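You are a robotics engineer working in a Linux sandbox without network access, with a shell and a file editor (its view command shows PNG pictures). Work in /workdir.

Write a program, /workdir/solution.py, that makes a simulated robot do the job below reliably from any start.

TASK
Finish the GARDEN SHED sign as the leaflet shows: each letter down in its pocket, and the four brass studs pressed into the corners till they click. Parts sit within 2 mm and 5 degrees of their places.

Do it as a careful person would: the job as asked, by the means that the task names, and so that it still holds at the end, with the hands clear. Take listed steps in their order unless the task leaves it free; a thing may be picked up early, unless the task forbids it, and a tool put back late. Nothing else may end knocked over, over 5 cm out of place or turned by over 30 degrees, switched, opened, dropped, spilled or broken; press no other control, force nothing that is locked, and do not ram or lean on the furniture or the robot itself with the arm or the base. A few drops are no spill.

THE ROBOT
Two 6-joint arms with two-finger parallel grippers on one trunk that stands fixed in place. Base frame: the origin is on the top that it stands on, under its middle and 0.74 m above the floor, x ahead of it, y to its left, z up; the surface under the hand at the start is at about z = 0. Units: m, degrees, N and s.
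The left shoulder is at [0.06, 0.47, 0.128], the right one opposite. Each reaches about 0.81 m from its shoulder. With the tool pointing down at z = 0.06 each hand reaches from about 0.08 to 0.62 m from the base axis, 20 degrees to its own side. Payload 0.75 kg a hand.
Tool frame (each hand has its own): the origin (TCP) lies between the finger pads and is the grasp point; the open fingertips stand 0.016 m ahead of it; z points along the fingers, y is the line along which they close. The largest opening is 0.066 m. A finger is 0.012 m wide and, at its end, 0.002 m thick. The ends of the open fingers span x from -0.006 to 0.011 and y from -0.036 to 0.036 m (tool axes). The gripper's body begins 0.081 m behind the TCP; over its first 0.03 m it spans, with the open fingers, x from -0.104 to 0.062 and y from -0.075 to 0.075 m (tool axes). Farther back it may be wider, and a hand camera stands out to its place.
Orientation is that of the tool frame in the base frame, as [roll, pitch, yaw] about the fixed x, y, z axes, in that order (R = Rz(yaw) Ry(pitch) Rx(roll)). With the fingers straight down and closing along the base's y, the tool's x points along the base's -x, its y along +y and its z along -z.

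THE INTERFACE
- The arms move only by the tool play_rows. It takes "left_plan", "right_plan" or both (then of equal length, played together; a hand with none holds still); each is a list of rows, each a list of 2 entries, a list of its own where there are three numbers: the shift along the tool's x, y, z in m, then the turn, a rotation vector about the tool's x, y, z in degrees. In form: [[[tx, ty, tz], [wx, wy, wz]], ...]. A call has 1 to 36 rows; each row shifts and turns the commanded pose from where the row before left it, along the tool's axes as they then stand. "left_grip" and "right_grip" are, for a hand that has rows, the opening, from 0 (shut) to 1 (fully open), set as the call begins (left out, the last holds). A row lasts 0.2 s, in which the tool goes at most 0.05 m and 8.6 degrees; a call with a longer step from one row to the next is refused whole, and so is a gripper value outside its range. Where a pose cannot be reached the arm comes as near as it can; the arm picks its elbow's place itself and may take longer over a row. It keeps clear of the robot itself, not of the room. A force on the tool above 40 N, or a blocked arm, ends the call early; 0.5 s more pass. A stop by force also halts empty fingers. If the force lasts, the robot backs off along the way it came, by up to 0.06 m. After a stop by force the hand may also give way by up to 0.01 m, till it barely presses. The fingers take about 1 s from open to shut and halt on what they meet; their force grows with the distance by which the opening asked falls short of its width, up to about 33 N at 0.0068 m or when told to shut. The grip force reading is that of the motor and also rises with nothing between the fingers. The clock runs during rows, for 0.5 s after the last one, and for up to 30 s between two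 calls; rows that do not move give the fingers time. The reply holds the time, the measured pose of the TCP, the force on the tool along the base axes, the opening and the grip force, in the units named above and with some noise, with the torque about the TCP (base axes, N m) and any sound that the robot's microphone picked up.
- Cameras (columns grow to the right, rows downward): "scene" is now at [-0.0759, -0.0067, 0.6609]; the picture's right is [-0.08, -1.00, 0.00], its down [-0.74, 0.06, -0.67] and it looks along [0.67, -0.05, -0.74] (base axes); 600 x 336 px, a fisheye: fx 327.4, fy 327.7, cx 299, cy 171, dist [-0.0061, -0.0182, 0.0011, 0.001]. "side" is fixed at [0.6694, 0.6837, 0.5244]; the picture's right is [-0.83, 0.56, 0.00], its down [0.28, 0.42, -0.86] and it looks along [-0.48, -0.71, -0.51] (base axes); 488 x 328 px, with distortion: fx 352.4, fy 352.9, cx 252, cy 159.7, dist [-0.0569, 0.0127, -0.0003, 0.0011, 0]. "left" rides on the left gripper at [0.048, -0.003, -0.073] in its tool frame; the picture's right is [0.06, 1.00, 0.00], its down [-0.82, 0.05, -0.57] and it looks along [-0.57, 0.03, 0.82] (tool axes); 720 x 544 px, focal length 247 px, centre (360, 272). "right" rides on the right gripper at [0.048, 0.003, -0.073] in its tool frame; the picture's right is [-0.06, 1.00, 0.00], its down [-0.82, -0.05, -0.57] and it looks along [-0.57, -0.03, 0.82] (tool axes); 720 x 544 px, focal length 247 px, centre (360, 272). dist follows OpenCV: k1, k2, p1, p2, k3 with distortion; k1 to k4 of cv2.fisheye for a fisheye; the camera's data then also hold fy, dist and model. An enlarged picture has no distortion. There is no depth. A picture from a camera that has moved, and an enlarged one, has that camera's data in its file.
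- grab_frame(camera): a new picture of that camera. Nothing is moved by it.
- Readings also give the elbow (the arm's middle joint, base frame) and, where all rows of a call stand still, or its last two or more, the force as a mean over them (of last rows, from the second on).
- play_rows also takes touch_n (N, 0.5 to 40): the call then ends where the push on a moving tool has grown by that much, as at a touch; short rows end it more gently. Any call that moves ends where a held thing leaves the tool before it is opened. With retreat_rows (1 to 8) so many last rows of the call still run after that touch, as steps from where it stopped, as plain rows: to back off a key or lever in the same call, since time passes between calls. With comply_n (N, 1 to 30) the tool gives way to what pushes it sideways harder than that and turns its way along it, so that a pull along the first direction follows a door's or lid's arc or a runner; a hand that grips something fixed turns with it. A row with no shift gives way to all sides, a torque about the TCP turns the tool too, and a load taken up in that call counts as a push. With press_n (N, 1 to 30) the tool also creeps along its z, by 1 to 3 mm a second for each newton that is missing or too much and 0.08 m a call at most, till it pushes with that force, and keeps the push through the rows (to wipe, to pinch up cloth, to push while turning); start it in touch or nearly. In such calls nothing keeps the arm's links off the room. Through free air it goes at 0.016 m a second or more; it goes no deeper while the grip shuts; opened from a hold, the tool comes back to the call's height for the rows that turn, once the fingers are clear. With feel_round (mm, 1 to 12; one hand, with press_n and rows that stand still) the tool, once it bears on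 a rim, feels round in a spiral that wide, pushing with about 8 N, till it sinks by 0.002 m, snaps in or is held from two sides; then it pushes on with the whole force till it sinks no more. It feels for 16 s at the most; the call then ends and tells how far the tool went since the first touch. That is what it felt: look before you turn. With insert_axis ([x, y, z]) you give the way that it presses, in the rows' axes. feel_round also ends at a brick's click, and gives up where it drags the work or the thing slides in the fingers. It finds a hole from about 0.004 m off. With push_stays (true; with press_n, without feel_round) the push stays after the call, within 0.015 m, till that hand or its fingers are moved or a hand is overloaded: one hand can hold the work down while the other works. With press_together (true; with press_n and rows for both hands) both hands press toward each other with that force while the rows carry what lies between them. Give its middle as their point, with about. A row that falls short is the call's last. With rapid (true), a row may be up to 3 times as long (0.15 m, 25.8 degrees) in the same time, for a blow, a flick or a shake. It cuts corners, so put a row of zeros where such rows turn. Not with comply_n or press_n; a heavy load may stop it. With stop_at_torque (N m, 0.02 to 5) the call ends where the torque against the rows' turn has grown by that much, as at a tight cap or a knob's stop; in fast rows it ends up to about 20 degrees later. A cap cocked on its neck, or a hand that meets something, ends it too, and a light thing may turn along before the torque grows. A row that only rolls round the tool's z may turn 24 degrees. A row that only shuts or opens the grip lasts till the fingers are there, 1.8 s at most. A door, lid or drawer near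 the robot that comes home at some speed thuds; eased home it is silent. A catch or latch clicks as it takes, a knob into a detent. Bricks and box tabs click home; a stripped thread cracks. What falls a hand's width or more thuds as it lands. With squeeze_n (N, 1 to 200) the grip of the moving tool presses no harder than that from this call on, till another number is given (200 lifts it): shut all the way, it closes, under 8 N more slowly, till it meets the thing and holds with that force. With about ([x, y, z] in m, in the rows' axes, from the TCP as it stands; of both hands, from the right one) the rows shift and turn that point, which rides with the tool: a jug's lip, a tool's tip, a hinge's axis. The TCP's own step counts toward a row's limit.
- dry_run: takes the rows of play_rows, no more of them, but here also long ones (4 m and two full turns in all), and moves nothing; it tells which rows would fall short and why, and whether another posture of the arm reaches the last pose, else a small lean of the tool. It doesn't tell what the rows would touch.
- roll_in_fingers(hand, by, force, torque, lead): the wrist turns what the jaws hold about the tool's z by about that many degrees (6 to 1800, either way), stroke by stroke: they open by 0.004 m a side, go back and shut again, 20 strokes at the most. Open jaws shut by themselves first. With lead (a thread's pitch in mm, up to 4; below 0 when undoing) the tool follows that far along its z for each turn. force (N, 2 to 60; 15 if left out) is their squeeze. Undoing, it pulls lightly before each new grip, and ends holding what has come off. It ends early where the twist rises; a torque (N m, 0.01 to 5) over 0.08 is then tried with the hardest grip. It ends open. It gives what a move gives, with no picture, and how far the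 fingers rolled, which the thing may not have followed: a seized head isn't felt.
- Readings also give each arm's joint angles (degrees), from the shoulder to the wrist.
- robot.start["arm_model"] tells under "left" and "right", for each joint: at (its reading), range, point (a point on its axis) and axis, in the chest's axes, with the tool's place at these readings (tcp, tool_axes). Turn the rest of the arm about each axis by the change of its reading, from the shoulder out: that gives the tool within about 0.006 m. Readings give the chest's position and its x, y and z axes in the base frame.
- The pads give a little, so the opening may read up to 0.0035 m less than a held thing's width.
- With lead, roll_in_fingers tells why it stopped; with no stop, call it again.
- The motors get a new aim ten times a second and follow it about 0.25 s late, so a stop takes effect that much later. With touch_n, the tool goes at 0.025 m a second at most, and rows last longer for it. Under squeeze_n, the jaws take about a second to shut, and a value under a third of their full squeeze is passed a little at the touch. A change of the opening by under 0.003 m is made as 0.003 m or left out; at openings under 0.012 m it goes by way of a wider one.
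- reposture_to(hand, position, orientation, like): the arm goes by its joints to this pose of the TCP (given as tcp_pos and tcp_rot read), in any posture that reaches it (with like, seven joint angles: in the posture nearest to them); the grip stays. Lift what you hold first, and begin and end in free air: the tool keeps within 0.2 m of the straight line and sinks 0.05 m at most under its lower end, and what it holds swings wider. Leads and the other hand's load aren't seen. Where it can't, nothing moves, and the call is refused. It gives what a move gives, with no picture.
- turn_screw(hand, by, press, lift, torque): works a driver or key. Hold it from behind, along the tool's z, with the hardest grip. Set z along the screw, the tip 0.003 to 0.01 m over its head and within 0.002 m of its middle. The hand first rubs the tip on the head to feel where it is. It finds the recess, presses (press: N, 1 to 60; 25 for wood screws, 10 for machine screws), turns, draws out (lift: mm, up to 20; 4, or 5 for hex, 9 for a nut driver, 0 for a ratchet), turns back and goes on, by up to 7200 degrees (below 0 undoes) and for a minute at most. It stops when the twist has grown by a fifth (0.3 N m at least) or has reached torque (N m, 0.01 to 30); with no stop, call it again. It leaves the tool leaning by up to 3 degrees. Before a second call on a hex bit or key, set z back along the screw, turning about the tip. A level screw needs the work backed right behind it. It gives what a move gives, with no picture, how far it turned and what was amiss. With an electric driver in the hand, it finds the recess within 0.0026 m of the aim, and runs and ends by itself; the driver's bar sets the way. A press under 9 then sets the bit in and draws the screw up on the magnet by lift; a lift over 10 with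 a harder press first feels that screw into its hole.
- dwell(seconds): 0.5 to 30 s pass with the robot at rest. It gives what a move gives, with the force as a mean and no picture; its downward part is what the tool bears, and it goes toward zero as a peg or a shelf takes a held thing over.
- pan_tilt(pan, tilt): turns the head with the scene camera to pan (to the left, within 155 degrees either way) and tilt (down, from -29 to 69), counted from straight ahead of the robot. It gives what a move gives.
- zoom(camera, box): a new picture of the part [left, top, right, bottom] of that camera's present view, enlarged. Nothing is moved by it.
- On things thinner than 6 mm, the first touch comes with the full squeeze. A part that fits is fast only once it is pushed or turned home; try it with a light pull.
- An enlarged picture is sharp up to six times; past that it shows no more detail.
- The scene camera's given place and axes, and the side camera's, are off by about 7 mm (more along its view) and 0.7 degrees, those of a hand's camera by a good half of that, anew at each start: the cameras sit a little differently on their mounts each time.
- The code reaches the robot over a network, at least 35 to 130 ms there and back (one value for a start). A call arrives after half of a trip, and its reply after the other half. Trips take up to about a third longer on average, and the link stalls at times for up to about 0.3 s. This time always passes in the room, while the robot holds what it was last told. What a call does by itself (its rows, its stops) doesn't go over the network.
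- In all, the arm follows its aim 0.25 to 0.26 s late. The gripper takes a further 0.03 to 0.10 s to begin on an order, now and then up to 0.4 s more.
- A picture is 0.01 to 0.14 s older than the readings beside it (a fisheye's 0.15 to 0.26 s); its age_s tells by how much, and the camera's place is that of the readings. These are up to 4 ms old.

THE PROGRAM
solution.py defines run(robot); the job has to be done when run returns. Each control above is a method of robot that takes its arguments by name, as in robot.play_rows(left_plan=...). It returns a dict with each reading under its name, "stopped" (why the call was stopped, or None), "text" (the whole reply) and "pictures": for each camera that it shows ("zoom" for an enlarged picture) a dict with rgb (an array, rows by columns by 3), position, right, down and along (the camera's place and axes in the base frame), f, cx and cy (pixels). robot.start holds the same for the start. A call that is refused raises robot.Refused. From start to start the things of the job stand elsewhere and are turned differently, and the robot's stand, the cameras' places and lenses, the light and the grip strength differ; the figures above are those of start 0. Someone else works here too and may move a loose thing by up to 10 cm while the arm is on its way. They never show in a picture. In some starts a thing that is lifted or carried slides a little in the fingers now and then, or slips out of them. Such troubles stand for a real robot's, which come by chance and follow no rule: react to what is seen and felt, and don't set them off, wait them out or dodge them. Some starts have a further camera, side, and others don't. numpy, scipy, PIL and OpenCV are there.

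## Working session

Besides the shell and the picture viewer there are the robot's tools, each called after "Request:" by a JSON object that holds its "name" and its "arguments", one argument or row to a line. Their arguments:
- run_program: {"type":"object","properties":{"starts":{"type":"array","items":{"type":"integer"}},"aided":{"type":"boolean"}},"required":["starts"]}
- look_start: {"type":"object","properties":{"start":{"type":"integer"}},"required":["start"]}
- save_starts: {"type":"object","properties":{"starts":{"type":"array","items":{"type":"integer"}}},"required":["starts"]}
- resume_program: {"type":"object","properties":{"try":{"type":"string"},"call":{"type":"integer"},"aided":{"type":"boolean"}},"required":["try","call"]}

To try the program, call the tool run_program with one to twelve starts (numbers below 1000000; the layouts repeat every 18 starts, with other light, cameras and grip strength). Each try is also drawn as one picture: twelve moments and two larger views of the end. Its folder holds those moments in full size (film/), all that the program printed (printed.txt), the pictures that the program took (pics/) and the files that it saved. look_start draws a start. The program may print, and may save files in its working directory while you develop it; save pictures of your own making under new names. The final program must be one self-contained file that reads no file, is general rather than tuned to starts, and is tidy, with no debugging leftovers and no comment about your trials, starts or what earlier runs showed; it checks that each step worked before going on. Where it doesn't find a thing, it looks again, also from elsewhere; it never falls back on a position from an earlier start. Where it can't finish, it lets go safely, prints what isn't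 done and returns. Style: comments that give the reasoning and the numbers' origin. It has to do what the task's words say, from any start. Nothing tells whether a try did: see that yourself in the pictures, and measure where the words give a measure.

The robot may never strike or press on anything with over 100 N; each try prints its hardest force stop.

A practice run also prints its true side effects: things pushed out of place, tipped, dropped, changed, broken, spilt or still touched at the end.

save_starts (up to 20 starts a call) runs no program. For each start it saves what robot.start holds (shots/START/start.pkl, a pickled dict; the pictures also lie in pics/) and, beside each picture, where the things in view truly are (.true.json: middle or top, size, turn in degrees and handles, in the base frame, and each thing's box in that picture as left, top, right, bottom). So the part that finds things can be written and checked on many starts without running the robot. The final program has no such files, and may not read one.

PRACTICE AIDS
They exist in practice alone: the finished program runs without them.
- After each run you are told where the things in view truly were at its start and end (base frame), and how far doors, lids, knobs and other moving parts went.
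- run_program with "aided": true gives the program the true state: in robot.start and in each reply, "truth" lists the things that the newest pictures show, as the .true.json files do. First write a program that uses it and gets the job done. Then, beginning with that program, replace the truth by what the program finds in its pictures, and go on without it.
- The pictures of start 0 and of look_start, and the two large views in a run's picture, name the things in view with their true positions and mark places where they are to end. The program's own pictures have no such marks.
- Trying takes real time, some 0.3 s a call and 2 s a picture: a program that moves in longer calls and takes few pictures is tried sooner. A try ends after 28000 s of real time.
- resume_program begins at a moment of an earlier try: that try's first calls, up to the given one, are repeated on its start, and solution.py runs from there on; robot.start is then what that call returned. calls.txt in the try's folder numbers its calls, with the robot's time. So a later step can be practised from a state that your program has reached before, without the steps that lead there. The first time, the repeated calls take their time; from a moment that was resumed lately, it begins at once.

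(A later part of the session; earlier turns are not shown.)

```bash
cd /workdir; cat src/f_arm.py src/g_plan.py
```

```text
# ---------------------------------------------------------------- the arms

# Links as in robot.start["arm_model"]: shoulder to elbow (forward, up), forearm, wrist to TCP.
UPPER_ARM, FOREARM, HAND = (59.5, 300.0), 300.0, 200.0
# Joints: waist, shoulder, elbow, forearm roll, wrist pitch, wrist roll. The ranges are the
# model's less a margin; they also keep off the stretched elbow and the straight wrist.
LOWEST = np.array([-150, -95, 24, -120, 14, -168.0])
HIGHEST = np.array([150, 67, 165, 120, 122, 168.0])
# A joint stays put until its command leads it by this much (friction against a soft servo).
DEAD_BAND = np.array([0.15, 1.1, 0.5, 0.2, 0.2, 0.2])
# The middle of that band lies off zero by the arm's weight.
SAG = np.array([0, -1.3, -0.45, 0, -0.05, 0])
# N m for each degree by which a command leads its joint, measured by pushing on the plaque.
STIFFNESS = np.array([6.5, 4, 4.5, 1.1, 1.3, 1.1])


def forward(shoulder, joints):
    q = np.moveaxis(np.asarray(joints, float), -1, 0)
    return (shift(*shoulder) @ turn(Z, q[0]) @ turn(Y, q[1]) @ shift(UPPER_ARM[0], 0, UPPER_ARM[1])
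            @ turn(Y, q[2]) @ shift(z=FOREARM) @ turn(Z, q[3]) @ turn(Y, q[4]) @ turn(Z, q[5]) @ shift(z=HAND))


def inverse(shoulder, pose):
    """Joint angles, elbow up, for tool pose(s); out of reach the elbow comes out below its range."""
    wrist = pose[..., :3, 3] - HAND * pose[..., :3, 2] - shoulder
    upper, skew = np.hypot(*UPPER_ARM), np.arctan2(*UPPER_ARM)
    bend = np.arccos(np.clip(((wrist ** 2).sum(-1) - upper ** 2 - FOREARM ** 2) / (2 * upper * FOREARM), -1, 0.995))
    lean = (np.arctan2(length(wrist[..., :2]), wrist[..., Z])
            - np.arctan2(FOREARM * np.sin(bend), upper + FOREARM * np.cos(bend)))
    waist = heading(wrist)
    m = turn(Y, -np.degrees(lean + bend)) @ turn(Z, -waist) @ pose
    return np.stack([waist, np.degrees(lean - skew), np.degrees(bend + skew), heading(m[..., :2, 2]),
                     tilt_of(m), heading(m[..., 2, :2] * [-1, 1])], -1)


class Drive:
    """Moves one arm so that its readings, not its commands, end up where they are wanted."""

    def __init__(self, robot, name):
        self.robot, self.name = robot, name
        self.side = 1 if name == 'left' else -1
        model = robot.start['arm_model'][name]
        self.shoulder = 1000 * (np.array(model['point'][1]) + robot.start['chest position'])
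        self.note(robot.start)
        self.command = self.joints
        # Command minus reading at which each joint starts to move down (row 0) and up (row 1).
        self.leads = SAG + np.array([-DEAD_BAND, DEAD_BAND])

    def note(self, reply):
        self.reply = reply
        axes = Rotation.from_euler('xyz', reply[self.name + '_tcp_rot'], degrees=True).as_matrix()
        self.reading = frame(axes, 1000 * np.array(reply[self.name + '_tcp_pos']))
        self.joints = inverse(self.shoulder, self.reading)
        self.opening = 1000 * reply[self.name + '_opening']
        self.force = np.array(reply[self.name + '_force'])

    def reposture(self, pose):
        """Go by the joints to a pose in the readings' terms; the command is then known exactly."""
        self.command = inverse(self.shoulder, pose)
        signs = [-self.side, 1, 1, -self.side, 1, -self.side]
        self.note(self.robot.reposture_to(
            hand=self.name, position=(pose[:3, 3] / 1000).tolist(),
            orientation=Rotation.from_matrix(pose[:3, :3]).as_euler('xyz', degrees=True).tolist(),
            like=np.insert(self.command * signs, 2, 0).tolist()))

    def send(self, commands, opening=None, **options):
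        """Play commanded joint angles, one to a row (more where a row would be too long)."""
        rows = []
        last = forward(self.shoulder, self.command)
        for pose in forward(self.shoulder, commands):
            step = gap(last, pose)
            count = int(max(length(step[:3]) / 49, length(step[3:]) / 8.5)) + 1
            for _ in range(count):
                own = step.reshape(2, 3) @ last[:3, :3] / count
                rows.append([(own[0] / 1000).tolist(), own[1].tolist()])
                last = nudge(last, step / count)
        if opening is not None:
            options[self.name + '_grip'] = float(np.clip(opening / WIDEST, 0, 1))
        self.command = np.array(commands[-1])
        for first in range(0, len(rows), 36):
            self.note(self.robot.play_rows(**{self.name + '_plan': rows[first:first + 36]}, **options))
            if self.reply['stopped']:
                self.command = self.joints + self.leads.mean(0)
                raise Trouble(f'the {self.name} arm was stopped: {self.reply["stopped"]}')

    def follow(self, path, free=True, **options):
        """Lead the readings along a path of joint angles; in free air, learn the leads anew."""
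        lead, last, commands = np.clip(self.command - self.joints, *self.leads + [[-0.2], [0.2]]), self.joints, []
        way = np.sign(lead - self.leads.mean(0))
        moved = np.zeros(6, bool)
        for joints in path:
            # A joint turns back only for a step that is worth crossing its dead band.
            moving = ((joints - last) * way > 0) | (abs(joints - last) > DEAD_BAND / 4)
            way = np.where(moving, np.sign(joints - last), way)
            lead = np.where(moving, np.where(way > 0, self.leads[1], self.leads[0]), lead)
            last = np.where(moving, joints, last)
            moved |= moving
            commands.append(last + lead)
        self.send(commands + commands[-1:], **options)
        if free:
            # The joints stick and slip, so only half of a miss is put down to the lead.
            missed = np.clip(last - self.joints, -1, 1) * moved
            self.leads += missed * np.where([way < 0, way > 0], 0.5, 0.25)
            self.leads = self.leads.mean(0) + [[-1], [1]] * np.clip(
                (self.leads[1] - self.leads[0]) / 2, DEAD_BAND / 2, DEAD_BAND * 1.8)

    def bear_down(self, force):
        """Push harder by so many newtons, straight down.

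        The wrist is much softer than the arm, so a command that merely lies lower would push the
        fingertips outward too. Instead each joint gets just the lead that this force asks of it.
        """
        tips = forward(self.shoulder, self.joints + np.vstack([np.zeros(6), np.eye(6)])) @ [TIP_X, 0, TIP_Z, 1]
        levers = np.degrees(tips[1:, Z] - tips[0, Z]) / 1000
        self.send([self.command - force * levers / STIFFNESS] * 3)


class Arm(Drive):
    """An arm with its camera, in world terms: readings are corrected by what the camera has seen."""

    def __init__(self, robot, name):
        super().__init__(robot, name)
        self.stated_mount = inv(self.reading) @ camera_pose(robot.start['pictures'][name])
        self.mount = self.stated_mount
        self.grey = None
        self.sightings = []
        self.set_errors(np.zeros(18))

    def set_errors(self, errors):
        """Errors of the joints' zeros, of the tool on its flange and of the world's frame."""
        self.errors = errors
        self.flange = nudge(np.eye(4), errors[6:12])
        self.base = nudge(shift(x=350), errors[12:]) @ shift(x=-350)

    def pose_at(self, joints):
        return self.base @ forward(self.shoulder, joints + self.errors[:6]) @ self.flange

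    def joints_for(self, pose):
        return inverse(self.shoulder, inv(self.base) @ pose @ inv(self.flange)) - self.errors[:6]

    @property
    def tool(self):
        return self.pose_at(self.joints)

    def fingers(self):
        return jaws(FINGERS, self.opening, self.tool)

    def calibrate(self, tool):
        """Take in that the tool was truly seen at this pose, and fit the errors to all sightings."""
        self.sightings.append((self.joints, tool))
        # The task gives some degrees for the readings and 7 mm and 0.7 degrees for the scene
        # camera, which sets the world's frame; that frame is levelled on the plaque, though.
        doubt = np.array([1.5, 1, 1, 2, 2, 2, .4, .4, .4, .3, .3, .3, 8, 8, .7, .2, .2, .8])

        def misfit(errors):
            self.set_errors(errors)
            gaps = [gap(self.pose_at(joints), seen) / np.repeat([0.5, 0.2], 3) for joints, seen in self.sightings]
            return np.concatenate([errors / doubt, *gaps])

        self.set_errors(least_squares(misfit, self.errors, x_scale=doubt, diff_step=None, max_nfev=6).x)

    def look(self, point=None, half=None):
        """A picture of the hand's camera: all of it, or enlarged to half mm round a world point."""
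        if point is None:
            reply = self.robot.grab_frame(camera=self.name)
        else:
            whole = View(self.robot.start['pictures'][self.name], self.tool @ self.mount)
            size = whole.size * np.clip(2 * half * whole.scale(point) / whole.size[1], 1 / 5, 1)
            corner = np.clip(whole.project(point) - size / 2, 0, whole.size - size)
            reply = self.robot.zoom(camera=self.name, box=np.r_[corner, corner + size].round().tolist())
        if self.name + '_tcp_pos' in reply:
            self.note(reply)
        return View(reply['pictures'][self.name if point is None else 'zoom'], self.tool @ self.mount, self.grey)

    def find_fingertips(self):
        """Measure where the camera sits (it is some mm off) from the open fingers in its picture."""
        view = self.look(carry(self.tool, [0, 0, TIP_Z]), 45)
        view.pose = self.stated_mount
        tips = jaws(TIPS, self.opening)
        fits = [Fit([view], tips, np.eye(4), [3, 3, 4, .4, .4, .4], 2,
                    start=slide(view, tips, shift(*depth * view.pose[:3, 2]), 14, grain=1)[0])
                for depth in (-6, 0, 6)]
        best = max(fits, key=lambda fit: fit.score)
        if best.score > 0.55:
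            self.mount = inv(best.pose) @ self.stated_mount
        return best.score > 0.55

    def line(self, start, end):
        """Joint angles along a straight line between two tool poses, kept within the joints' ranges."""
        step = gap(start, end)
        shares = np.linspace(0, 1, int(length(step[:3]) / 12) + 2)
        knots = self.joints_for(np.array([nudge(start, share * step) for share in shares]))
        if abs(np.diff(knots, axis=0)).max() > 90:
            raise Trouble(f'the {self.name} wrist would have to turn past its end')
        return knots.clip(LOWEST - 6, HIGHEST + 3)

    def glide(self, knots, speed, **options):
        """Go through knots of joint angles at up to speed (mm/s) and 35 degrees/s, easing in and out."""
        knots = np.vstack([self.joints, knots])
        ways = length(np.diff(self.pose_at(knots)[:, :3, 3], axis=0))
        rows = np.maximum(ways / (0.2 * speed), abs(np.diff(knots, axis=0)).max(1) / 7)
        marks = np.r_[0, np.cumsum(rows + 1e-6)]
        count = int(marks[-1] + min(marks[-1], 2)) + 1
        pace = np.minimum(np.minimum(np.arange(count) + 1, count - np.arange(count)), 3)
        at = marks[-1] * np.cumsum(pace) / pace.sum()
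        self.follow(np.stack([np.interp(at, marks, angles) for angles in knots.T], 1), **options)

    def move(self, tool, speed, **options):
        self.glide(self.line(self.tool, tool), speed, **options)

    def grip(self, opening):
        self.send([self.command], opening)


# ---------------------------------------------------------------- choosing grasps and ways

def hand_hull():
    """Points on the outside of the shut hand, and to which side each moves as the jaws open."""
    points = []
    for rings, heights in ((TIP_RINGS, (16, 12, 7, 1, -8, -20)), (FINGER_RINGS, (-36, -46, -58, -70))):
        rings = np.array(rings)
        for z in heights:
            x0, x1, inner, outer = (np.interp(z, rings[:, 0], rings[:, k]) for k in range(1, 5))
            points += [(x0, outer, z), (x1, outer, z), ((x0 + x1) / 2, outer, z), (x0, inner, z), (x1, inner, z)]
    # The body as the task gives it, the camera and the wrist, each with 5 mm to spare.
    body = [(x, 81, z) for x in np.linspace(-109, 67, 8) for z in (-76, -135)]
    body += [(x, y, -76) for x in (-109, 67) for y in (12, 46)] + [(x, 20, -65) for x in (30, 72)]
    body += [(x, 40, -135) for x in (-120, 75)] + [(x, 50, -230) for x in (-60, 60)]
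    hull = np.array(points + body)
    sides = np.r_[np.ones(len(points)), np.zeros(len(body))]
    return np.vstack([hull, hull * [1, -1, 1]]), np.r_[sides, -sides][:, None] * [0, 0.5, 0]


HULL, SPREAD = hand_hull()


def hand_room(tools, openings, solids):
    """For each tool pose, the least distance (up to 14) between the hand and the table or some solids."""
    points = (HULL + np.reshape(openings, (-1, 1, 1)) * SPREAD) @ tools[:, :3, :3].transpose(0, 2, 1)
    return clearance(points + tools[:, None, :3, 3], solids, 14).min(1)


# Where a letter has flat sides right opposite each other: (width across, offset from its middle,
# cost). Off its middle, or where the two flats only just meet, the hold is second best.
GRIPS = {
    'A': [(34, -3, 0), (46, -7.5, 0.9), (46, 7.5, 0.9)],
    'D': [(34, 0, 0), (46, -3, 0)],
    'E': [(46, 0, 0), (34, -18.5, 0.6), (34, 18.5, 0.6)],
    'G': [(46, 0, 0), (34, -5, 0)],
    'H': [(34, 0, 0), (46, -12.5, 0.3), (46, 12.5, 0.3)],
    'N': [(34, 0, 0), (46, -12.5, 0.3), (46, 12.5, 0.3)],
    'R': [(34, 8.5, 0.1), (46, -12.5, 0.3)],
    'S': [(46, 0, 0)],
    'stud': [(18, 0, 0), (18.5, 0, 1.2)],
}
# The jaws come up to a part this much wider than it is, from this far back.
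GAPE, STANDOFF = 10.0, 36.0


def grasps_of(name):
    """Tool poses in a part's frame, pitched all round the closing line, with their widths and costs."""
    found = []
    for width, offset, cost in GRIPS[name]:
        # A stud is held across its head, or else from its dome to the tip of its peg.
        across = shift(z=-1.25) @ turn(X, 90) if width == 18.5 else turn(Z, 90 * (width == 34))
        for pitch in np.arange(-180, 180, 7.5):
            sin, cos = np.sin(np.radians(pitch)), np.cos(np.radians(pitch))
            tip = [offset - 2 * sin, 0, -2 * cos]
            if name != 'stud' and abs(cos) > 0.6:
                # The tip's lower corner stays 2.5 above the plaque when the letter is in its pocket.
                tip[Z] = np.sign(cos) * (POCKET_DEPTH - 9 + 2.5 + 5 * abs(sin))
            for roll in (0, 180):
                tool = across @ shift(*tip) @ turn(Y, pitch) @ turn(Z, roll) @ DOWN @ shift(-TIP_X, 0, -TIP_Z)
                found.append((tool, width, cost))
    return [np.array(column) for column in zip(*found)]


def releases_of(name):
    """Ways to set a part down, as (its turn, the index of the way it then rests, cost)."""
    if name == 'stud':
        # By its profile it rolls back onto its side from up to 110 degrees, and onto its peg from 62.
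        ways = [(0, 0, 0.5), (48, 1, 0), (-48, 2, 0), (90, 3, 0), (-90, 4, 0), (98, 3, 0.15), (-98, 4, 0.15),
                (54, 1, 0.05), (-54, 2, 0.05), (36, 1, 0.1), (-36, 2, 0.1)]
        return [(turn(Y, tilt), rest, cost) for tilt, rest, cost in ways]
    # A letter falls flat from under 62 degrees, and back onto its side from 28 degrees off it.
    ways = [(0, 0, 0), (90, 1, 0.2), (-90, 2, 0.2), (104, 1, 0.5), (-104, 2, 0.5)]
    return ([(turn(Y, tilt), rest, cost) for tilt, rest, cost in ways]
            + [(turn(axis, tilt), 0, abs(tilt) / 60) for axis in (X, Y) for tilt in (20, -20, 40, -40)])


def strain(arm, tools, openings, solids, shunned=(), give=0):
    """How awkward tool poses are, from about 0 (upright, free, well in reach) to infinite.

    Give widens the bounds by that many mm and degrees, for poses that can no longer be chosen freely.
    """
    costs = np.full(len(tools), np.inf)
    lean = 180 - tilt_of(tools)
    able = np.flatnonzero(lean < 54 + give)
    joints = np.array([arm.joints_for(poses) for poses in
                       (tools[able], tools[able] @ shift(z=-STANDOFF), shift(z=45) @ tools[able])])
    margins = np.minimum(joints - LOWEST, HIGHEST - joints).min(0) + give
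    able, margins = able[margins.min(1) > 0], margins[margins.min(1) > 0]
    if len(able):
        room, height = (hand_room(tools[able], np.broadcast_to(openings, len(tools))[able], things) for things in (solids, []))
        # The boxes are a little larger than the things in them, so a graze is dear but not ruled
        # out. The table is where it is.
        costs[able] = np.where((room > -2 - give) & (height > 2.5 - give / 3), 2.5 * np.exp(-room.clip(-5) / 1.6), np.inf)
        costs[able] += (lean[able] / 70) ** 2 + (lean[able] / 44) ** 4 + np.exp(-margins / [5, 5, 10, 5, 5, 4]) @ [1, 1, 2, 1, 1, 0.5]
    for pose in shunned:
        alike = (tools[:, :3, :3] * pose[:3, :3]).sum((1, 2)) > 2.85
        costs += 1.0 * (alike & (length(tools[:, :3, 3] - pose[:3, 3]) < 15))
    return costs


class Route:
    """The cheapest way to bring a part to one of some places, if need be by way of the table.

    Setting it down and taking it anew turns it over, or passes it to the other arm.
    """
    REGRASP = 1.8

    def __init__(self, scene, arms, part, places, shunned, give=0):
        self.scene, self.arms, self.part, self.shunned = scene, arms, part, shunned
        self.give, self.gape = give, GAPE - 1.5 * give
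        self.grasps, self.widths, self.fuss = grasps_of(part.name)
        self.solids = scene.solids(part)
        self.ends = [(k, PLACES[k][1] @ same) for k in places for same in SAME[part.name]]
        # The last 3 mm needn't be in the fingers.
        self.goals = np.array([scene.plaque @ shift(z=3) @ seat for _, seat in self.ends])
        self.onward = {arm: self.costs(arm, self.goals, self.grasps, self.widths + 6).min(0) for arm in arms}
        self.stages = self.values = None

    def costs(self, arm, poses, grasps, openings, give=0):
        """Strain for each pose of the part (rows) and each grasp (columns)."""
        tools = (poses[:, None] @ grasps).reshape(-1, 4, 4)
        return strain(arm, tools, np.tile(openings, len(poses)), self.solids, self.shunned, give).reshape(len(poses), -1)

    def weigh_stages(self):
        """Find what it still costs from each way of setting the part down on a bare spot."""
        name = self.part.name
        bare = self.scene.bare(50, self.part)
        # Near the robot, where both arms reach or one of them can lean every way.
        spots = np.unique([length(bare - (135, y, 0)).argmin() for y in (0, 70, -70, 150, -150)])
        turns, rests, extra = (np.array(column) for column in zip(*releases_of(name)))
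        turns = turn(Z, np.arange(0, 360, 24))[:, None] @ turns
        turns[..., 2, 3] = underside(name, turns)
        stages = np.array([shift(*bare[spot]) @ turns for spot in spots])
        touch = {arm: np.array([self.costs(arm, poses.reshape(-1, 4, 4), self.grasps, self.widths + GAPE)
                                for poses in stages]).reshape(-1, len(rests), len(self.grasps)) for arm in self.arms}
        for _ in range(4):
            values = np.min([(touch[arm] + self.fuss + self.onward[arm]).min(2) for arm in self.arms], 0)
            values = values[:, rests] + extra + self.REGRASP
            for arm in self.arms:
                self.onward[arm] = np.minimum(self.onward[arm], (touch[arm] + values[..., None]).min((0, 1)))
        self.stages, self.values = stages.reshape(-1, 4, 4), values.ravel()

    def first(self):
        """Cost, arm, the part's pose, and grasp and width for taking it."""
        starts = self.part.pose @ SAME[self.part.name]
        takes = [self.costs(arm, starts, self.grasps, self.widths + self.gape, self.give) + self.fuss for arm in self.arms]
        totals = np.array([take + self.onward[arm] for take, arm in zip(takes, self.arms)])
        if totals.min() > np.min(takes) + self.REGRASP + 0.4:
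            self.weigh_stages()
            totals = np.array([take + self.onward[arm] for take, arm in zip(takes, self.arms)])
        a, s, g = np.unravel_index(totals.argmin(), totals.shape)
        return totals.min(), self.arms[a], starts[s], self.grasps[g], self.widths[g]

    def next(self, arm, grasp, width):
        """For the part as it is truly held: (place, pose in the plaque) or (None, pose on the table)."""
        direct = self.costs(arm, self.goals, grasp[None], [width + 6])[:, 0]
        if direct.min() > self.REGRASP + 0.4:
            if self.stages is None:
                self.weigh_stages()
            staged = self.costs(arm, self.stages, grasp[None], [width + GAPE])[:, 0] + np.minimum(self.values, 30)
            if staged.min() < direct.min():
                return None, self.stages[staged.argmin()]
        return self.ends[direct.argmin()] if direct.min() < np.inf else (None, anywhere(self.scene, arm))


# Tool poses at the origin, pointing down or leaning, in every roll.
STANCES = np.array([turn(Z, way) @ turn(Y, lean) @ turn(Z, roll - way) @ DOWN for lean in (0, 12, 24, 36)
                    for way in range(0, 360, 30 if lean else 360) for roll in range(0, 360, 30)])


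def easiest(arm, tools, costs):
    """The least cost, counting in the way there, and its tool pose (None if there is none)."""
    costs = costs + abs(arm.joints_for(tools) - arm.joints).max(1) / 200
    return costs.min(), tools[costs.argmin()] if costs.min() < np.inf else None


def anywhere(scene, arm):
    """A pose on a bare spot at which an arm can let go of its part, however that lies in the fingers."""
    bare = scene.bare(50)
    name, held = arm.held.name, arm.held.pose
    tools = shift(*bare[length(bare - (150, arm.side * 120, 0)).argmin()]) @ STANCES
    tools[:, 2, 3] = np.maximum(underside(name, tools @ held) - (tools @ held)[:, 2, 3], TIP_Z + 6)
    tool = easiest(arm, tools, strain(arm, tools, arm.width + GAPE, scene.solids(), give=3))[1]
    if tool is None:
        raise Trouble(f'there is no room to set the {name} down')
    return tool @ held


def vantage(arm, solids, point, toward, distance, shunned):
    """Cost and tool pose for the hand's camera to see a point from about the direction toward."""
    # This line of sight passes well clear of the fingers.
    sight = unit(np.array([-0.2, 0, 1]))
    tools = shift(*point) @ STANCES @ shift(*-arm.mount[:3, 3] - distance * sight)
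    back = -tools[:, :3, :3] @ sight
    hidden = clearance(point + back[:, None] * np.array([[22], [35], [50]]), solids, 12).min(1)
    costs = strain(arm, tools, WIDEST, solids, shunned) + (14 - hand_room(shift(z=-8) @ tools, WIDEST, solids)) / 4
    return easiest(arm, tools, costs + 14 * (1 - back @ unit(np.asarray(toward))) + (12 - hidden) / 6)
```

```bash
cd /workdir; cat src/h_hand.py
```

```text
# ---------------------------------------------------------------- what a hand does

# A part is brought this high over the plaque's face, clear of the letters that stand out by 11.
HOVER = 22.0
# The golden angle spreads any number of tries evenly round a point.
SCATTER = 0.2 * np.arange(9)[:, None] * turn(Z, 137.5 * np.arange(9))[:, :2, 0]


class Hand(Arm):
    """An arm at work in the scene. Only one is out at a time; its partner is parked meanwhile."""

    def __init__(self, robot, name, scene):
        self.scene, self.partner = scene, None
        super().__init__(robot, name)
        self.held, self.width = None, 0  # the part in the fingers, posed in the tool's frame
        self.shunned = []  # tool poses at which something went wrong
        # Beside its own shoulder the hand is out of the head camera's sight.
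        self.home = shift(250, self.side * 520, 250) @ DOWN
        self.parked = False

    def note(self, reply):
        super().note(reply)
        if self.scene.plaque is not None and re.search('heard:.*(snap|click)', reply['text']):
            here = carry(inv(self.scene.plaque), self.tool[:3, 3])
            self.scene.clicked |= {k for k in STUDS if length(PLACES[k][1][:3, 3] - here) < 50}

    def park(self):
        if not self.parked:
            # At the start the hand is high in the air and needs no way planned.
            if self.scene.plaque is not None:
                self.travel(self.pose_at(inverse(self.shoulder, self.home)))
            self.reposture(self.home)
            self.parked = True

    def travel(self, tool, opening=None):
        """Go up, across and down to a tool pose, no higher than it takes to clear everything."""
        self.partner.park()
        self.parked = False
        solids, start, ways = self.scene.solids(), self.tool, []
        for height in range(85, 250, 20):
            up, down = (self.line(pose, shift(z=max(height - pose[2, 3], 0)) @ pose) for pose in (start, tool))
            across = np.linspace(up[-1], down[-1], 40)
            tools = self.pose_at(across)
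            room = hand_room(tools, max(self.opening, opening or 0), solids).min()
            if self.held:
                points = carry(self.held.pose, SHAPES[self.held.name].points[::8])
                room = min(room, clearance(points @ tools[:, :3, :3].transpose(0, 2, 1) + tools[:, None, :3, 3], solids).min())
            ways.append((room - height / 100, np.vstack([up, across, down[::-1]])))
            if room > 13:
                break
        self.glide(max(ways, key=lambda way: way[0])[1], 220, opening=opening)

    def back_off(self):
        """After trouble: let go of what isn't held, and come away the way the fingers point."""
        if self.held and abs(self.opening - self.width) > 5:
            self.held = None
        if not self.parked and self.tool[2, 3] < 70:
            if self.held:
                self.move(shift(z=STANDOFF) @ self.tool, 60, free=False)
            else:
                self.grip(min(self.opening + 6, WIDEST))
                self.move(self.tool @ shift(z=-STANDOFF), 60, free=False)

    # ------------------------------------------------------------ seeing

    def get_bearings(self):
        """Calibrate the arm and its camera by looking at the plaque from four postures."""
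        scene = self.scene
        self.sightings, greys = [], []
        self.set_errors(np.zeros(18))
        toward = heading(scene.plaque[:3, 3] - self.shoulder)
        # Near and far, rolled both ways and leaning to either side, so that every joint's error shows.
        for reach, swing, roll, way, lean in ((400, 0, 0, 0, 20), (530, 0, 90, 0, 0), (460, 8, -120, 90, 22),
                                              (460, -8, -20, -90, 22)):
            self.travel(shift(*self.shoulder[:2], 150) @ turn(Z, toward + swing) @ shift(reach)
                        @ turn(Z, way) @ turn(Y, -lean) @ turn(Z, roll - way) @ DOWN, WIDEST)
            if self.mount is self.stated_mount and not self.find_fingertips():
                continue
            view, pieces = self.look(), [(PLAQUE, np.eye(4))]
            fit = max((Fit([view], pieces, scene.plaque, [10, 10, 10, 3, 3, 3], 4, self.fingers(),
                           slide(view, pieces, scene.plaque @ turn(Z, twist), 28, self.fingers(), 2.5)[0])
                       for twist in (-3, 0, 3)), key=lambda fit: fit.score)
            if fit.score > GOOD:
                self.calibrate(scene.plaque @ inv(fit.pose) @ self.tool)
                view.pose = self.tool @ self.mount
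                greys.append(view.colours_at(scene.bare(30), self.fingers() + scene.solids()[:-len(ROBOT)]))
        if len(self.sightings) < 3:
            raise Trouble(f'the {self.name} hand does not see the plaque where it should be')
        self.grey = np.median(np.vstack(greys), 0)

    def refit(self, name, pose, doubt, blockers):
        """Look closely for a part that is expected at a pose, give or take a finger's width."""
        stud = name == 'stud'
        view = self.look(pose[:3, 3], SHAPES[name].radius + 15)
        blockers = [*blockers, *self.fingers()]
        starts = (pose, slide(view, alone(name), pose, 10, blockers, 0.7 if stud else 1.2)[0])
        fits = [Fit([view], alone(name), pose, doubt, 1 if stud else 2.5, blockers, start) for start in starts]
        return max(fits, key=lambda fit: fit.score), view

    def check_hold(self, thorough=False):
        """See how the part lies in the fingers: it may slide, and turn about their closing line."""
        name, tool = self.held.name, self.tool
        if abs(self.opening - self.width) > 5:
            raise Trouble(f'the {name} has left the fingers')
        fit, view = self.refit(name, tool @ self.held.pose, [3, 3, 3, 5, 5, 5], self.scene.blockers())
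        if thorough or fit.score < 0.7:
            hidden, colour = self.scene.blockers() + self.fingers(), colour_of(view, name)
            pivot = tool @ shift(*self.held.pose[:3, 3] if name == 'stud' else (TIP_X, 0, TIP_Z - 4))
            fits = [fit]
            for pitch in range(-180, 180, 20) if name == 'stud' else range(-60, 61, 12):
                guess = pivot @ turn(Y, pitch) @ inv(pivot) @ tool @ self.held.pose
                fits.append(Fit([view], alone(name), guess, [4, 4, 4, 8, 8, 8], 1.5, hidden,
                                slide(view, alone(name), guess, 10, hidden, 1)[0]))
            fit = max(fits, key=lambda other: merit(view, name, other, colour) + 0.1 * (other is fits[0]))
        # In the hand's own shadow even a true fit finds few edges; a worse one changes nothing.
        if fit.score > 0.45:
            self.held.pose = inv(tool) @ fit.pose
        return view

    def check_plaque(self, close, plaque, part):
        """The plaque's pose as this hand sees it from here, given a close view of a placed solid at it."""
        scene, views = self.scene, [self.look(), close]
        bare, hidden = [(PLAQUE, np.eye(4))], [part, *self.fingers()]
        pieces = bare + scene.seated()
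        fit = Fit(views, pieces, plaque, [3, 3, 2, .5, .5, .7], 2.5, hidden)
        if fit.score < 0.7:
            start = slide(views[0], pieces, plaque, 15, hidden, 1.5)[0]
            fit = max(fit, Fit(views, pieces, start, [4, 4, 2, .5, .5, 2], 3, hidden), key=lambda fit: fit.score)
        if fit.score < GOOD:
            raise Trouble('the plaque is not where it was')
        # The seated letters have play in their pockets, so the last word is the plaque's own.
        hidden += [(solid, fit.pose @ place) for solid, place in scene.seated()]
        plaque = Fit(views, bare, fit.pose, [.5, .5, .7, .3, .3, .2], 0.4, hidden).pose
        scene.plaque = levelled(plaque, PLAQUE_TOP)
        return plaque

    # ------------------------------------------------------------ handling

    def take(self, part, pose, grasp, width, gape):
        """Pick up a loose part, which lies at a pose, with the tool at grasp in the part's frame."""
        scene, name = self.scene, part.name
        self.travel(pose @ grasp @ shift(z=-STANDOFF), width + gape)
        scene.parts.remove(part)
        self.shunned.append(pose @ grasp)
        tip = 1 if tilt_of(pose) < 1 or name == 'stud' else 3
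        fit = self.refit(name, pose, [5, 5, 2, tip, tip, 8], scene.blockers())[0]
        if fit.score < GOOD:
            raise Trouble(f'the {name} is not where it was')
        tool = fit.pose @ grasp
        if length(gap(pose @ grasp, tool)[:3]) > 3:
            self.move(tool @ shift(z=-STANDOFF + 6), 60)
        # Each shorter step makes good the error of the last.
        for back, speed in ((14, 60), (5, 40), (0, 30)):
            self.move(tool @ shift(z=-back), speed)
        self.grip(0)
        # The pads give, so the opening reads a little under the width.
        if not -3.5 < self.opening - width < 1.5:
            raise Trouble(f'the fingers did not close on the {name} as they should')
        self.held, self.width = Part(name, inv(self.tool) @ fit.pose), width
        # The fingers centre the part between them.
        self.held.pose[Y, 3] = inv(grasp)[Y, 3]
        self.move(shift(z=45) @ self.tool, 70, free=False)
        self.check_hold(thorough=name == 'stud')
        self.shunned.pop()

    def let_go(self, gape):
        self.held = None
        self.grip(self.width + gape)
        self.move(self.tool @ shift(z=-STANDOFF), 60, free=False)

    def put(self, pose):
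        """Set the held part down on the table at about a pose, from which it may roll or topple."""
        name = self.held.name

        def at(height):
            return shift(z=height) @ pose @ inv(self.held.pose)

        self.travel(at(HOVER))
        self.check_hold()
        if strain(self, at(0)[None], self.width + GAPE, self.scene.solids(), give=3)[0] == np.inf:
            raise Trouble(f'the {name} cannot be set down there as it is held now')
        self.move(at(7), 60)
        self.move(at(-1), 25, free=False)
        self.let_go(GAPE)
        self.scene.parts.append(Part(name, pose, name != 'stud' and tilt_of(pose) < 1))

    def lower(self, touching):
        """Come down through the tool pose at which the held part meets the plaque's face, and 6 beyond.

        Each short step makes good the sideways error of the last. None leads upward, for a joint
        that turns back loses its place.
        """
        self.move(shift(z=10) @ touching, 40)
        for height in (6, 4.5, 3.5, 2.6, 1.8):
            off = gap(touching, self.tool)
            if off[Z] < 1.8 or (off[Z] < 5 and length(off[:2]) < 0.3):
                break
            self.move(shift(z=min(height, off[Z] - 0.7)) @ touching, 25)
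        off = gap(touching, self.tool)
        if off[Z] < 8:
            self.move(shift(z=-6 - off[Z]) @ self.tool if length(off[:2]) < 0.3 else shift(z=-6) @ touching, 15, free=False)

    def insert(self, k, seat):
        """Bring the held part into place k, where it is to sit at seat in the plaque's frame."""
        name, plaque = self.held.name, self.scene.plaque
        solid, depth = SHAPES[name], DEPTHS[name]
        foot = solid.corners[solid.corners[:, Z] == solid.corners[:, Z].min()]
        bias = aside = np.zeros(2)

        def at(height):
            """The tool's pose with the part's foot this high over the plaque's face."""
            return plaque @ shift(*aside, depth + height) @ seat @ inv(self.held.pose)

        def sight():
            return self.check_plaque(self.check_hold(), plaque, (solid, self.tool @ self.held.pose))

        self.scene.clicked.discard(k)
        self.travel(at(HOVER))
        for _ in range(3):
            plaque = sight()
            if strain(self, at(3 - depth)[None], self.width + 6, self.scene.solids(), give=3)[0] == np.inf:
                raise Trouble(f'the {name} cannot go in as it is held now')
            if length(gap(self.tool, at(HOVER))[:3]) < 4:
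                break
            self.move(at(HOVER), 60)
        # The pocket leaves 0.35 of play, about as much as the joints stick and slip. So the part is
        # set down lightly, and if it lands on the rim it is lifted and set down again.
        for scatter in SCATTER:
            aside = bias + scatter
            self.lower(at(0))
            plaque = sight()
            lying = carry(inv(plaque) @ self.tool @ self.held.pose, foot)
            if lying[:, Z].min() > 4:
                raise Trouble(f'something lies in the way of the {name}')
            if lying[:, Z].max() > -1.8 and lying[:, Z].mean() < -1.2:
                # It has begun to go in.
                self.move(shift(z=-6) @ self.tool, 15, free=False)
                plaque = sight()
                lying = carry(inv(plaque) @ self.tool @ self.held.pose, foot)
            if lying[:, Z].max() < -1.8:
                break
            missed = (lying - carry(seat, foot)).mean(0)[:2]
            bias = np.clip(0.3 * bias + 0.7 * (aside - missed), -2.5, 2.5)
            self.move(shift(z=20 - lying[:, Z].max()) @ self.tool, 50, free=False)
        else:
            self.shunned.append(at(3 - depth))
            raise Trouble(f'the {name} does not find its way in')
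        self.move(shift(z=-depth - 2 - lying[:, Z].mean()) @ self.tool, 15, free=False)
        self.let_go(6)
        return self.inspect(name, seat, plaque)

    def inspect(self, name, seat, plaque):
        """The pose of a part that should be in its place, and how high its highest corner stands proud."""
        fit, view = self.refit(name, plaque @ seat, [2, 2, 4, 4, 4, 4], self.scene.blockers())
        plaque = self.check_plaque(view, plaque, (SHAPES[name], fit.pose))
        off = standing(name, fit.pose, plaque @ seat)
        if fit.score < GOOD or length(off.mean(0)[:2]) > 2 or off[:, Z].max() > DEPTHS[name] - 1:
            raise Trouble(f'the {name} did not stay in its place')
        return fit.pose, off[:, Z].max()

    def press(self, k, pose, tool):
        """Push the part in place k home with the shut fingertips, which touch it with the tool at a pose."""
        name = PLACES[k][0]
        self.travel(shift(z=25) @ tool, 0)
        fit = self.refit(name, pose, [4, 4, 2, 1, 1, 1], self.scene.blockers())[0]
        if fit.score < GOOD:
            raise Trouble(f'the {name} is not where it was')
        tool = shift(*fit.pose[:3, 3] - pose[:3, 3]) @ tool
        self.move(shift(z=8) @ tool, 50)
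        self.move(shift(z=3) @ tool, 25)
        self.move(shift(z=-3) @ tool, 20, free=False)
        # A stud takes up to 25 N, and the reading holds some newtons of friction on top; a letter
        # has nothing to overcome but friction. The robot stops by itself at 40 N.
        for _ in range(12):
            if k in self.scene.clicked or self.force[Z] > (33 if name == 'stud' else 16):
                break
            self.bear_down(3.5)
        self.move(shift(z=STANDOFF) @ tool, 50, free=False)
```

```bash
cd /workdir; cat src/i_job.py; cat tools/dev.py tools/drop.py
```

```text
# ---------------------------------------------------------------- the job

# The leaflet's steps as indices of PLACES: GAR, DEN, SHED, studs. Within a step the letters that
# are best held by their sides go first, while there is room for the fingers beside them.
ORDER = [[1], [0], [2], [5], [3], [4], [7], [6], [8], [9], STUDS]
# A part needs up to three lifts; this leaves room for several mishaps with each.
TRIES = 10
# Besides a step that fails and a call that is refused, a picture may be unfit to reckon with.
SETBACKS = Trouble, ValueError, cv2.error


class Job:
    def __init__(self, robot):
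        self.setbacks = *SETBACKS, robot.Refused
        self.scene = Scene(robot)
        self.hands = [Hand(robot, name, self.scene) for name in ('left', 'right')]
        self.hands[0].partner, self.hands[1].partner = self.hands[::-1]

    @property
    def shunned(self):
        return self.hands[0].shunned + self.hands[1].shunned

    @property
    def holder(self):
        return next((hand for hand in self.hands if hand.held), None)

    def survey(self):
        for hand in self.hands:
            hand.park()
        self.scene.survey(self.scene.overview())

    def prepare(self):
        """See what lies where and calibrate both arms on the plaque, which has to lie still for that."""
        self.survey()
        before = self.scene.plaque
        for hand in self.hands:
            hand.get_bearings()
        self.survey()
        if length(gap(before, self.scene.plaque)) > 2:
            raise Trouble('the plaque has moved')

    def view_of(self, point, towards, distance):
        """Bring the handier camera to see a point from one of some directions; None if none can."""
        solids = self.scene.solids()
        _, tool, hand = min(((*vantage(hand, solids, point, toward, distance, self.shunned), hand)
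                             for hand in self.hands for toward in towards), key=lambda option: option[0])
        if tool is not None:
            hand.travel(tool)
            return hand

    def study_letter(self, part):
        scene = self.scene
        face = part.pose[:3, 2] * [1, 1, 0]
        hand = self.view_of(part.point, [(0, 0, 1.2) + face, (0, 0, 1.2) - face], 170)
        scene.parts.remove(part)
        if hand:
            view = hand.look(part.point, 65)
            points = [point for point in scene.strangers(view, 'A', hand.fingers()) if length(point - part.point) < 45]
            names, colour = set(scene.wanted()) - {'stud'}, colour_of(view, 'A')
            found = [fit for point in [part.point, *points[:2]] if points
                     for fit in which_letter(scene.gallery, view, point, names, scene.blockers() + hand.fingers(), colour)]
            _, name, fit = max(found, key=lambda fit: fit[0], default=(0, None, None))
            if name and fit.score > GOOD:
                scene.parts.append(Part(name, scene.letter_from(view, name, fit), True))
            else:
                hand.shunned.append(hand.tool)

    def study_stud(self, part):
        """A stud is small and shiny, so it takes two views to tell where and how it lies."""
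        scene, point, sights = self.scene, part.point, []
        ahead, aside = turn(Z, heading(point - self.hands[int(point[Y] < 0)].shoulder))[:3, :2].T
        for count, lean in enumerate((aside, -aside, -ahead, ahead)):
            if len(sights) == 2 or (count == 2 and not sights):
                break
            hand = self.view_of(point, [(0, 0, 1) + 0.4 * lean], 135)
            if hand:
                view = hand.look(point, 50)
                near = [other for other in scene.strangers(view, 'stud', hand.fingers(), part) if length(other - point) < 45]
                if near:
                    point = min(near, key=lambda other: length(other - point))
                    sights.append((view, point, scene.blockers(part) + hand.fingers()))
        scene.parts.remove(part)
        if len(sights) < 2:
            return
        # The point nearest to both lines of sight; should they run alike, it stays about where it is.
        across = [np.eye(3) - 0.997 * np.outer(*[unit(seen - view.eye)] * 2) for view, seen, _ in sights]
        point = np.linalg.solve(sum(across), sum(a @ seen for a, (_, seen, _) in zip(across, sights)))
        fits = [stud_fits(view, point, blockers) for view, _, blockers in sights]
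        (_, one), (_, other) = max(zip(*fits), key=lambda pair: pair[0][0] + pair[1][0])
        if min(one.score, other.score) > 0.5:
            pose = nudge(one.pose, gap(one.pose, other.pose) / 2)
            # An upright stud may have its peg in a hole; any other lies on top of something.
            pose = pose if tilt_of(pose) < 20 else scene.rest('stud', pose, pose[:3, 3] + [0, 0, 100])
            scene.parts.append(Part('stud', pose, True))

    def study(self):
        """Look closely at all that is in doubt; what turns out to be nothing is dropped."""
        doubtful = [part for part in self.scene.parts if not part.sure]
        for part in sorted(doubtful, key=lambda part: part.point[Y]):
            (self.study_stud if part.name == 'stud' else self.study_letter)(part)

    def search(self, name):
        """The loose parts of a name. If none is known, the hands look, for the head doesn't see behind things."""
        spots = [np.array([x, y, 0]) for y in (380, 190, 0, -190, -380) for x in (200, 440)]
        while not (parts := [part for part in self.scene.parts if part.name == name]) and spots:
            spot = spots.pop(0)
            if hand := self.view_of(spot, [(0, 0, 1)], 260):
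                self.scene.find_parts(hand.look(spot, 150), hand.fingers())
                self.study()
        return parts

    def fetch(self, parts, places):
        """Pick up the one of some parts that is easiest to bring to one of some places; returns its route."""
        # Where no grasp leaves the usual room, a tight one has to do.
        for give in (0, 3):
            routes = [Route(self.scene, self.hands, part, places, self.shunned, give) for part in parts]
            options = [option for option in ((*route.first(), route) for route in routes) if option[0] < np.inf]
            if options:
                _, hand, pose, grasp, width, route = min(options, key=lambda option: option[0])
                hand.take(route.part, pose, grasp, width, route.gape)
                return route
        raise Trouble(f'no {PLACES[places[0]][0]} can be reached')

    def press(self, k, pose):
        """Press on the highest spot of a part's top, with the fingers as upright as an arm can hold them."""
        name = PLACES[k][0]
        triangles = SHAPES[name].triangles
        tops = triangles[triangles[..., Z].min(1) == triangles[..., Z].max()].mean(1)
        spots = carry(pose, [(0, 0, 8)] if name == 'stud' else tops)
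        # Lean only across the fingertips' narrow way, so that they still touch with their middle.
        tools = shift(*spots[spots[:, Z].argmax()]) @ STANCES[abs(STANCES[:, 2, 0]) < 0.01] @ shift(-TIP_X, 0, -TIP_Z)
        solids, lean = self.scene.solids(), (180 - tilt_of(tools)) / 24
        _, tool, hand = min(((*easiest(hand, tools, strain(hand, shift(z=10) @ tools, 0, solids, self.shunned) + lean), hand)
                             for hand in self.hands), key=lambda option: option[0])
        if tool is None:
            raise Trouble(f'the {name} cannot be pressed')
        hand.shunned.append(shift(z=10) @ tool)
        hand.press(k, pose, tool)
        return hand

    def settle(self, k, seat, pose, proud):
        """Count a part as in its place; a letter that stands proud there is first pushed down."""
        name = PLACES[k][0]
        if name != 'stud' and proud > 1.5:
            if self.press(k, pose).inspect(name, seat, self.scene.plaque)[1] > 2:
                raise Trouble(f'the {name} still stands proud')
        self.scene.filled.add(k)

    def advance(self, places):
        """Make one step toward finishing one of some places; returns whether a part is under way."""
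        scene, name = self.scene, PLACES[places[0]][0]
        empty = [k for k in places if k not in scene.filled]
        if self.holder:
            if self.holder.held.name != name or not empty or scene.covering(empty):
                self.holder.put(anywhere(scene, self.holder))
                return False
            return self.deliver(Route(scene, self.hands, self.holder.held, empty, self.shunned))
        self.study()
        for part in scene.parts:
            # What has come to lie in its place by itself stays there.
            if found := scene.socket(part.name, part.pose):
                scene.parts.remove(part)
                self.settle(*found, part.pose, standing(part.name, part.pose, scene.plaque @ found[1])[:, Z].max())
                return False
        if empty != places:
            self.fasten(places[0])
            return False
        if strays := scene.covering(empty):
            self.fetch(strays[:1], [k for k, place in enumerate(PLACES) if place[0] == strays[0].name])
            return True
        return self.deliver(self.fetch(self.search(name), empty))

    def deliver(self, route):
        """Bring the held part to its place, or to the table for a better grasp; returns whether it is still under way."""
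        hand = self.holder
        k, pose = route.next(hand, inv(hand.held.pose), hand.width)
        if k is None:
            hand.put(pose)
            return True
        self.settle(k, pose, *hand.insert(k, pose))
        return not self.scene.done(k)

    def fasten(self, k):
        """Press a stud until it clicks."""
        self.scene.filled.remove(k)
        try:
            self.press(k, self.scene.plaque @ PLACES[k][1])
        finally:
            self.scene.filled.add(k)

    def next_places(self, tries):
        """The open places of the earliest step, a stud that hasn't clicked first. What keeps failing waits till last."""
        scene = self.scene
        for limit in (TRIES, 2 * TRIES):
            for step in ORDER:
                places = [k for k in step if not scene.done(k) and tries[k] < limit]
                if places:
                    return sorted(places, key=lambda k: k not in scene.filled)

    def work(self):
        tries, setbacks = [0] * len(PLACES), 0
        prepared = under_way = False
        while setbacks < 5 * TRIES:
            try:
                if not prepared:
                    self.prepare()
                elif not under_way:
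                    self.survey()
                prepared, under_way = True, False
                places = self.next_places(tries)
                if not places:
                    return
                tries[places[0]] += 1
                under_way = self.advance(places)
            except self.setbacks as trouble:
                print(f'Trying again: {trouble}')
                setbacks += 1
                self.calm()

    def calm(self):
        for hand in self.hands:
            try:
                hand.back_off()
            except self.setbacks as trouble:
                print(f'While backing off: {trouble}')

    def finish(self):
        """Set down what is still held, take the hands away and say what isn't done."""
        try:
            if self.holder:
                self.holder.put(anywhere(self.scene, self.holder))
            for hand in self.hands:
                hand.park()
        except self.setbacks as trouble:
            print(f'While finishing: {trouble}')
            self.calm()
        undone = [f'{name} (place {k + 1}) ' + ('has not clicked' if k in self.scene.filled else 'is not in')
                  for k, (name, _) in enumerate(PLACES) if not self.scene.done(k)]
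        print('Not done: ' + '; '.join(undone) if undone else 'The sign is finished.')


def run(robot):
    job = Job(robot)
    job.work()
    job.finish()


# ================= development wrapper (not part of the final program) =================
import os, pickle, time, traceback, builtins
np.set_printoptions(precision=2, suppress=True, linewidth=220)
os.makedirs('dv', exist_ok=True)
_T = open('trace.txt', 'w'); _S = dict(n=0, calls=0, t=0, truth=None, t0=time.time()); _META = []; _CTL = []
def tr(*a):
    _T.write(f"{_S['calls']:4d} {_S['t']:6.0f} v{_S['n']:<3d} " + ' '.join(map(str, a)) + '\n'); _T.flush()
def ps(T): return f'[{T[0,3]:.1f} {T[1,3]:.1f} {T[2,3]:.1f} t{tilt_of(T):.0f} az{heading(T[:3,2]):.0f} h{heading(T[:3,0]):.0f}]'
class Spy:
    def __init__(s, r): s._r = r
    def __getattr__(s, k):
        f = getattr(s._r, k)
        if k in ('start', 'Refused') or not callable(f): return f
        def g(**kw):
            r = f(**kw); _S['calls'] += 1; _S['t'] = r.get('time_s', _S['t'])
            if 'truth' in r and r['truth']: _S['truth'] = r['truth']['things'] if isinstance(r['truth'], dict) else r['truth']
            ex = [l for l in r['text'].split('\n') if l and not re.match(r'(left|right)_|time_s|chest|head|\w+ joints allow', l)]
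            if k == 'play_rows' and (ex or r['stopped']): tr('   !', r['stopped'], ' | '.join(ex)[:300])
            return r
        return g
def truly(point):
    L = [t for t in _S['truth'] or [] if 'cut' in t['name'] or 'stud' in t['name']]
    if not L: return ''
    t = min(L, key=lambda t: length(np.array(t['centre']) * 1000 - point))
    return f"(truly {t['name'][:6]} {np.array(t['centre'])*1000-point} t{t.get('tilt')} y{t.get('yaw')})"
def keepview(v, **kw):
    _S['n'] += 1; v.index = _S['n']
    cv2.imwrite(f"dv/{v.index:03d}.jpg", v.rgb[..., ::-1].astype(np.uint8), [cv2.IMWRITE_JPEG_QUALITY, 96])
    v.meta = dict(n=v.index, f=v.f, cx=v.centre[0] + .5, cy=v.centre[1] + .5, pose=v.pose, grey=v.grey, drawn=[], **kw); _META.append(v.meta)
def wrap(cls, name, after=None, before=None):
    f = getattr(cls, name)
    def g(s, *a, **k):
        c = before(s, *a, **k) if before else None
        r = f(s, *a, **k)
        if after: after(s, r, c, *a, **k)
        return r
    setattr(cls, name, g)
def state(sc): return dict(plaque=sc.plaque, filled=set(sc.filled), parts=[(p.name, p.pose, p.sure) for p in sc.parts], boards=[p for _, p in sc.boards], by=[(b.half, b.middle, p) for b, p in sc.bystanders])
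wrap(Arm, 'look', lambda s, v, c, *a, **k: keepview(v, hand=s.name, tool=s.tool, opening=s.opening, state=state(s.scene)))
wrap(Scene, 'overview', lambda s, v, c: keepview(v, hand='scene', state=state(s)))
def _sv(s, r, c, v):
    v.meta.update(pose=v.pose, grey=v.grey, after=state(s))
    tr('SURVEY', ps(s.plaque), 'filled', len(s.filled), 'new:', ' '.join(f"{p.name}{'' if p.sure else '?'}{ps(p.pose)}" for p in s.parts if p not in c), 'gone:', [p.name for p in c if p not in s.parts], f'real {time.time()-_S["t0"]:.0f}')
wrap(Scene, 'survey', _sv, lambda s, v: list(s.parts))
wrap(Hand, 'get_bearings', lambda s, r, c: tr('BEARINGS', s.name, len(s.sightings), 'mount', gap(s.stated_mount, s.mount), 'err', s.errors[:6], 'res', np.array([length(gap(s.pose_at(q), T)[:3]) for q, T in s.sightings]), 'grey', s.grey))
def _rf(s, r, c, name, pose, *a):
    f, v = r; v.meta['drawn'].append((name, f.pose)); v.meta['guess'] = (name, pose); tr('    refit', name, f'{f.score:.2f} n{f.count}', gap(pose, f.pose))
wrap(Hand, 'refit', _rf)
def _ch(s, v, c, *a, **k):
    if length(gap(c, s.held.pose)) > 3: tr('    held changed', gap(c, s.held.pose))
    v.meta['drawn'] = [(s.held.name, s.tool @ s.held.pose)]
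wrap(Hand, 'check_hold', _ch, lambda s, *a, **k: s.held.pose.copy())
def _cp(s, P, c, close, plaque, part):
    T = s.tool @ s.held.pose if s.held else part[1]; rel = inv(P) @ T
    seat = min([q @ m for n, q in PLACES if SHAPES[n] is part[0] for m in SAME[n]], key=lambda q: length(gap(q, rel)))
    close.meta['drawn'].append(('plaque', P)); tr('    plaque', gap(plaque, P), 'rel', gap(seat, rel), 'F', s.force)
wrap(Hand, 'check_plaque', _cp)
def _st(s, r, c, part): tr('STUDY', part.name, ps(part.pose), '->', ' '.join(f'{p.name}{ps(p.pose)}{truly(p.point)}' for p in s.scene.parts if p not in c))
for _n in ('study_letter', 'study_stud'): wrap(Job, _n, _st, lambda s, p: list(s.scene.parts))
wrap(Route, 'first', lambda s, r, c: tr('  route', s.part.name, ps(s.part.pose), f'cost {r[0]:.2f}', r[1].name, r[4], f'lean {180-tilt_of(r[2]@r[3]):.0f}'))
wrap(Hand, 'take', lambda s, r, c, *a: tr('  taken', f'w {s.opening:.1f}', 'vs plan', gap(inv(a[2]), s.held.pose)), lambda s, p, pose, g, w, gp: tr('TAKE', s.name, p.name, ps(pose), 'q', s.joints_for(pose @ g).round(), 'room', hand_room((pose @ g)[None], w + GAPE, s.scene.solids(p))))
wrap(Hand, 'put', None, lambda s, pose: tr('PUT', s.name, s.held.name, ps(pose), f'lean {180-tilt_of(pose@inv(s.held.pose)):.0f}', 'q', s.joints_for(pose @ inv(s.held.pose)).round()))
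wrap(Hand, 'insert', lambda s, r, c, *a: tr('  IN proud', f'{r[1]:.1f}', 'snapped', a[0] in s.scene.clicked), lambda s, k, seat: tr('INSERT', s.name, s.held.name, k, f'lean {180-tilt_of(s.scene.plaque@seat@inv(s.held.pose)):.0f}', 'q', s.joints_for(s.scene.plaque @ seat @ inv(s.held.pose)).round()))
wrap(Hand, 'press', lambda s, r, c, *a: tr('  pressed', a[0] in s.scene.clicked), lambda s, n, pose, tool: tr('PRESS', s.name, n, f'lean {180-tilt_of(tool):.0f}', 'q', s.joints_for(tool).round()))
wrap(Hand, 'move', lambda s, r, c, tool, speed, **k: speed <= 35 and tr('      move', speed, 'err', gap(tool, s.tool)[:3], 'F', s.force))
wrap(Hand, 'bear_down', lambda s, r, c, f: tr('      bear', gap(c, s.tool)[:3], 'F', s.force), lambda s, f: s.tool)
wrap(Hand, 'grip', lambda s, r, c, w: tr('      grip', w, f'{s.opening:.1f}'))
wrap(Drive, 'follow', lambda s, r, c, path, free=True, **k: _CTL.append(dict(h=s.name, q0=c[0], c0=c[1], path=np.array(path), cmd=s.command, got=s.joints, free=free, leads=c[2], held=bool(s.held))), lambda s, *a, **k: (s.joints, s.command, s.leads.copy()))
def print(*a):
    tr('PRINT', *a); builtins.print(*a)
_run = run
def run(robot):
    try: _run(Spy(robot))
    except Exception: tr(traceback.format_exc()); builtins.print(traceback.format_exc()[-900:])
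    finally:
        tr('END real', round(time.time() - _S['t0'])); pickle.dump(_META, open('meta.pkl', 'wb')); pickle.dump(_CTL, open('ctl.pkl', 'wb'))

# forced slips (development only)
_RNG = np.random.default_rng(int(re.search(r'start(\d+)', os.getcwd()).group(1)))
_glide = Arm.glide; _DROPS = [0]
def _slippy(s, knots, speed, **k):
    if getattr(s, 'held', None) and speed == 220 and _DROPS[0] < 6 and _RNG.random() < 0.33:
        _DROPS[0] += 1
        ways = np.cumsum(length(np.diff(s.pose_at(np.vstack([s.joints, knots]))[:, :3, 3], axis=0)))
        n = max(1, int(np.searchsorted(ways, _RNG.random() ** 0.6 * ways[-1])))
        _glide(s, knots[:n], speed, **k); tr('DROP', s.held.name, ps(s.tool @ s.held.pose))
        s.grip(s.width + 8); s.grip(0)
        raise Trouble('forced slip')
    _glide(s, knots, speed, **k)
Arm.glide = _slippy
wrap(Job, 'finish', lambda s, r, c: tr('TILTS', [(t['name'][4:5], t.get('tilt')) for t in _S['truth'] or [] if 'cut' in t['name'] and abs(t.get('tilt') or 0) > 2]))
```

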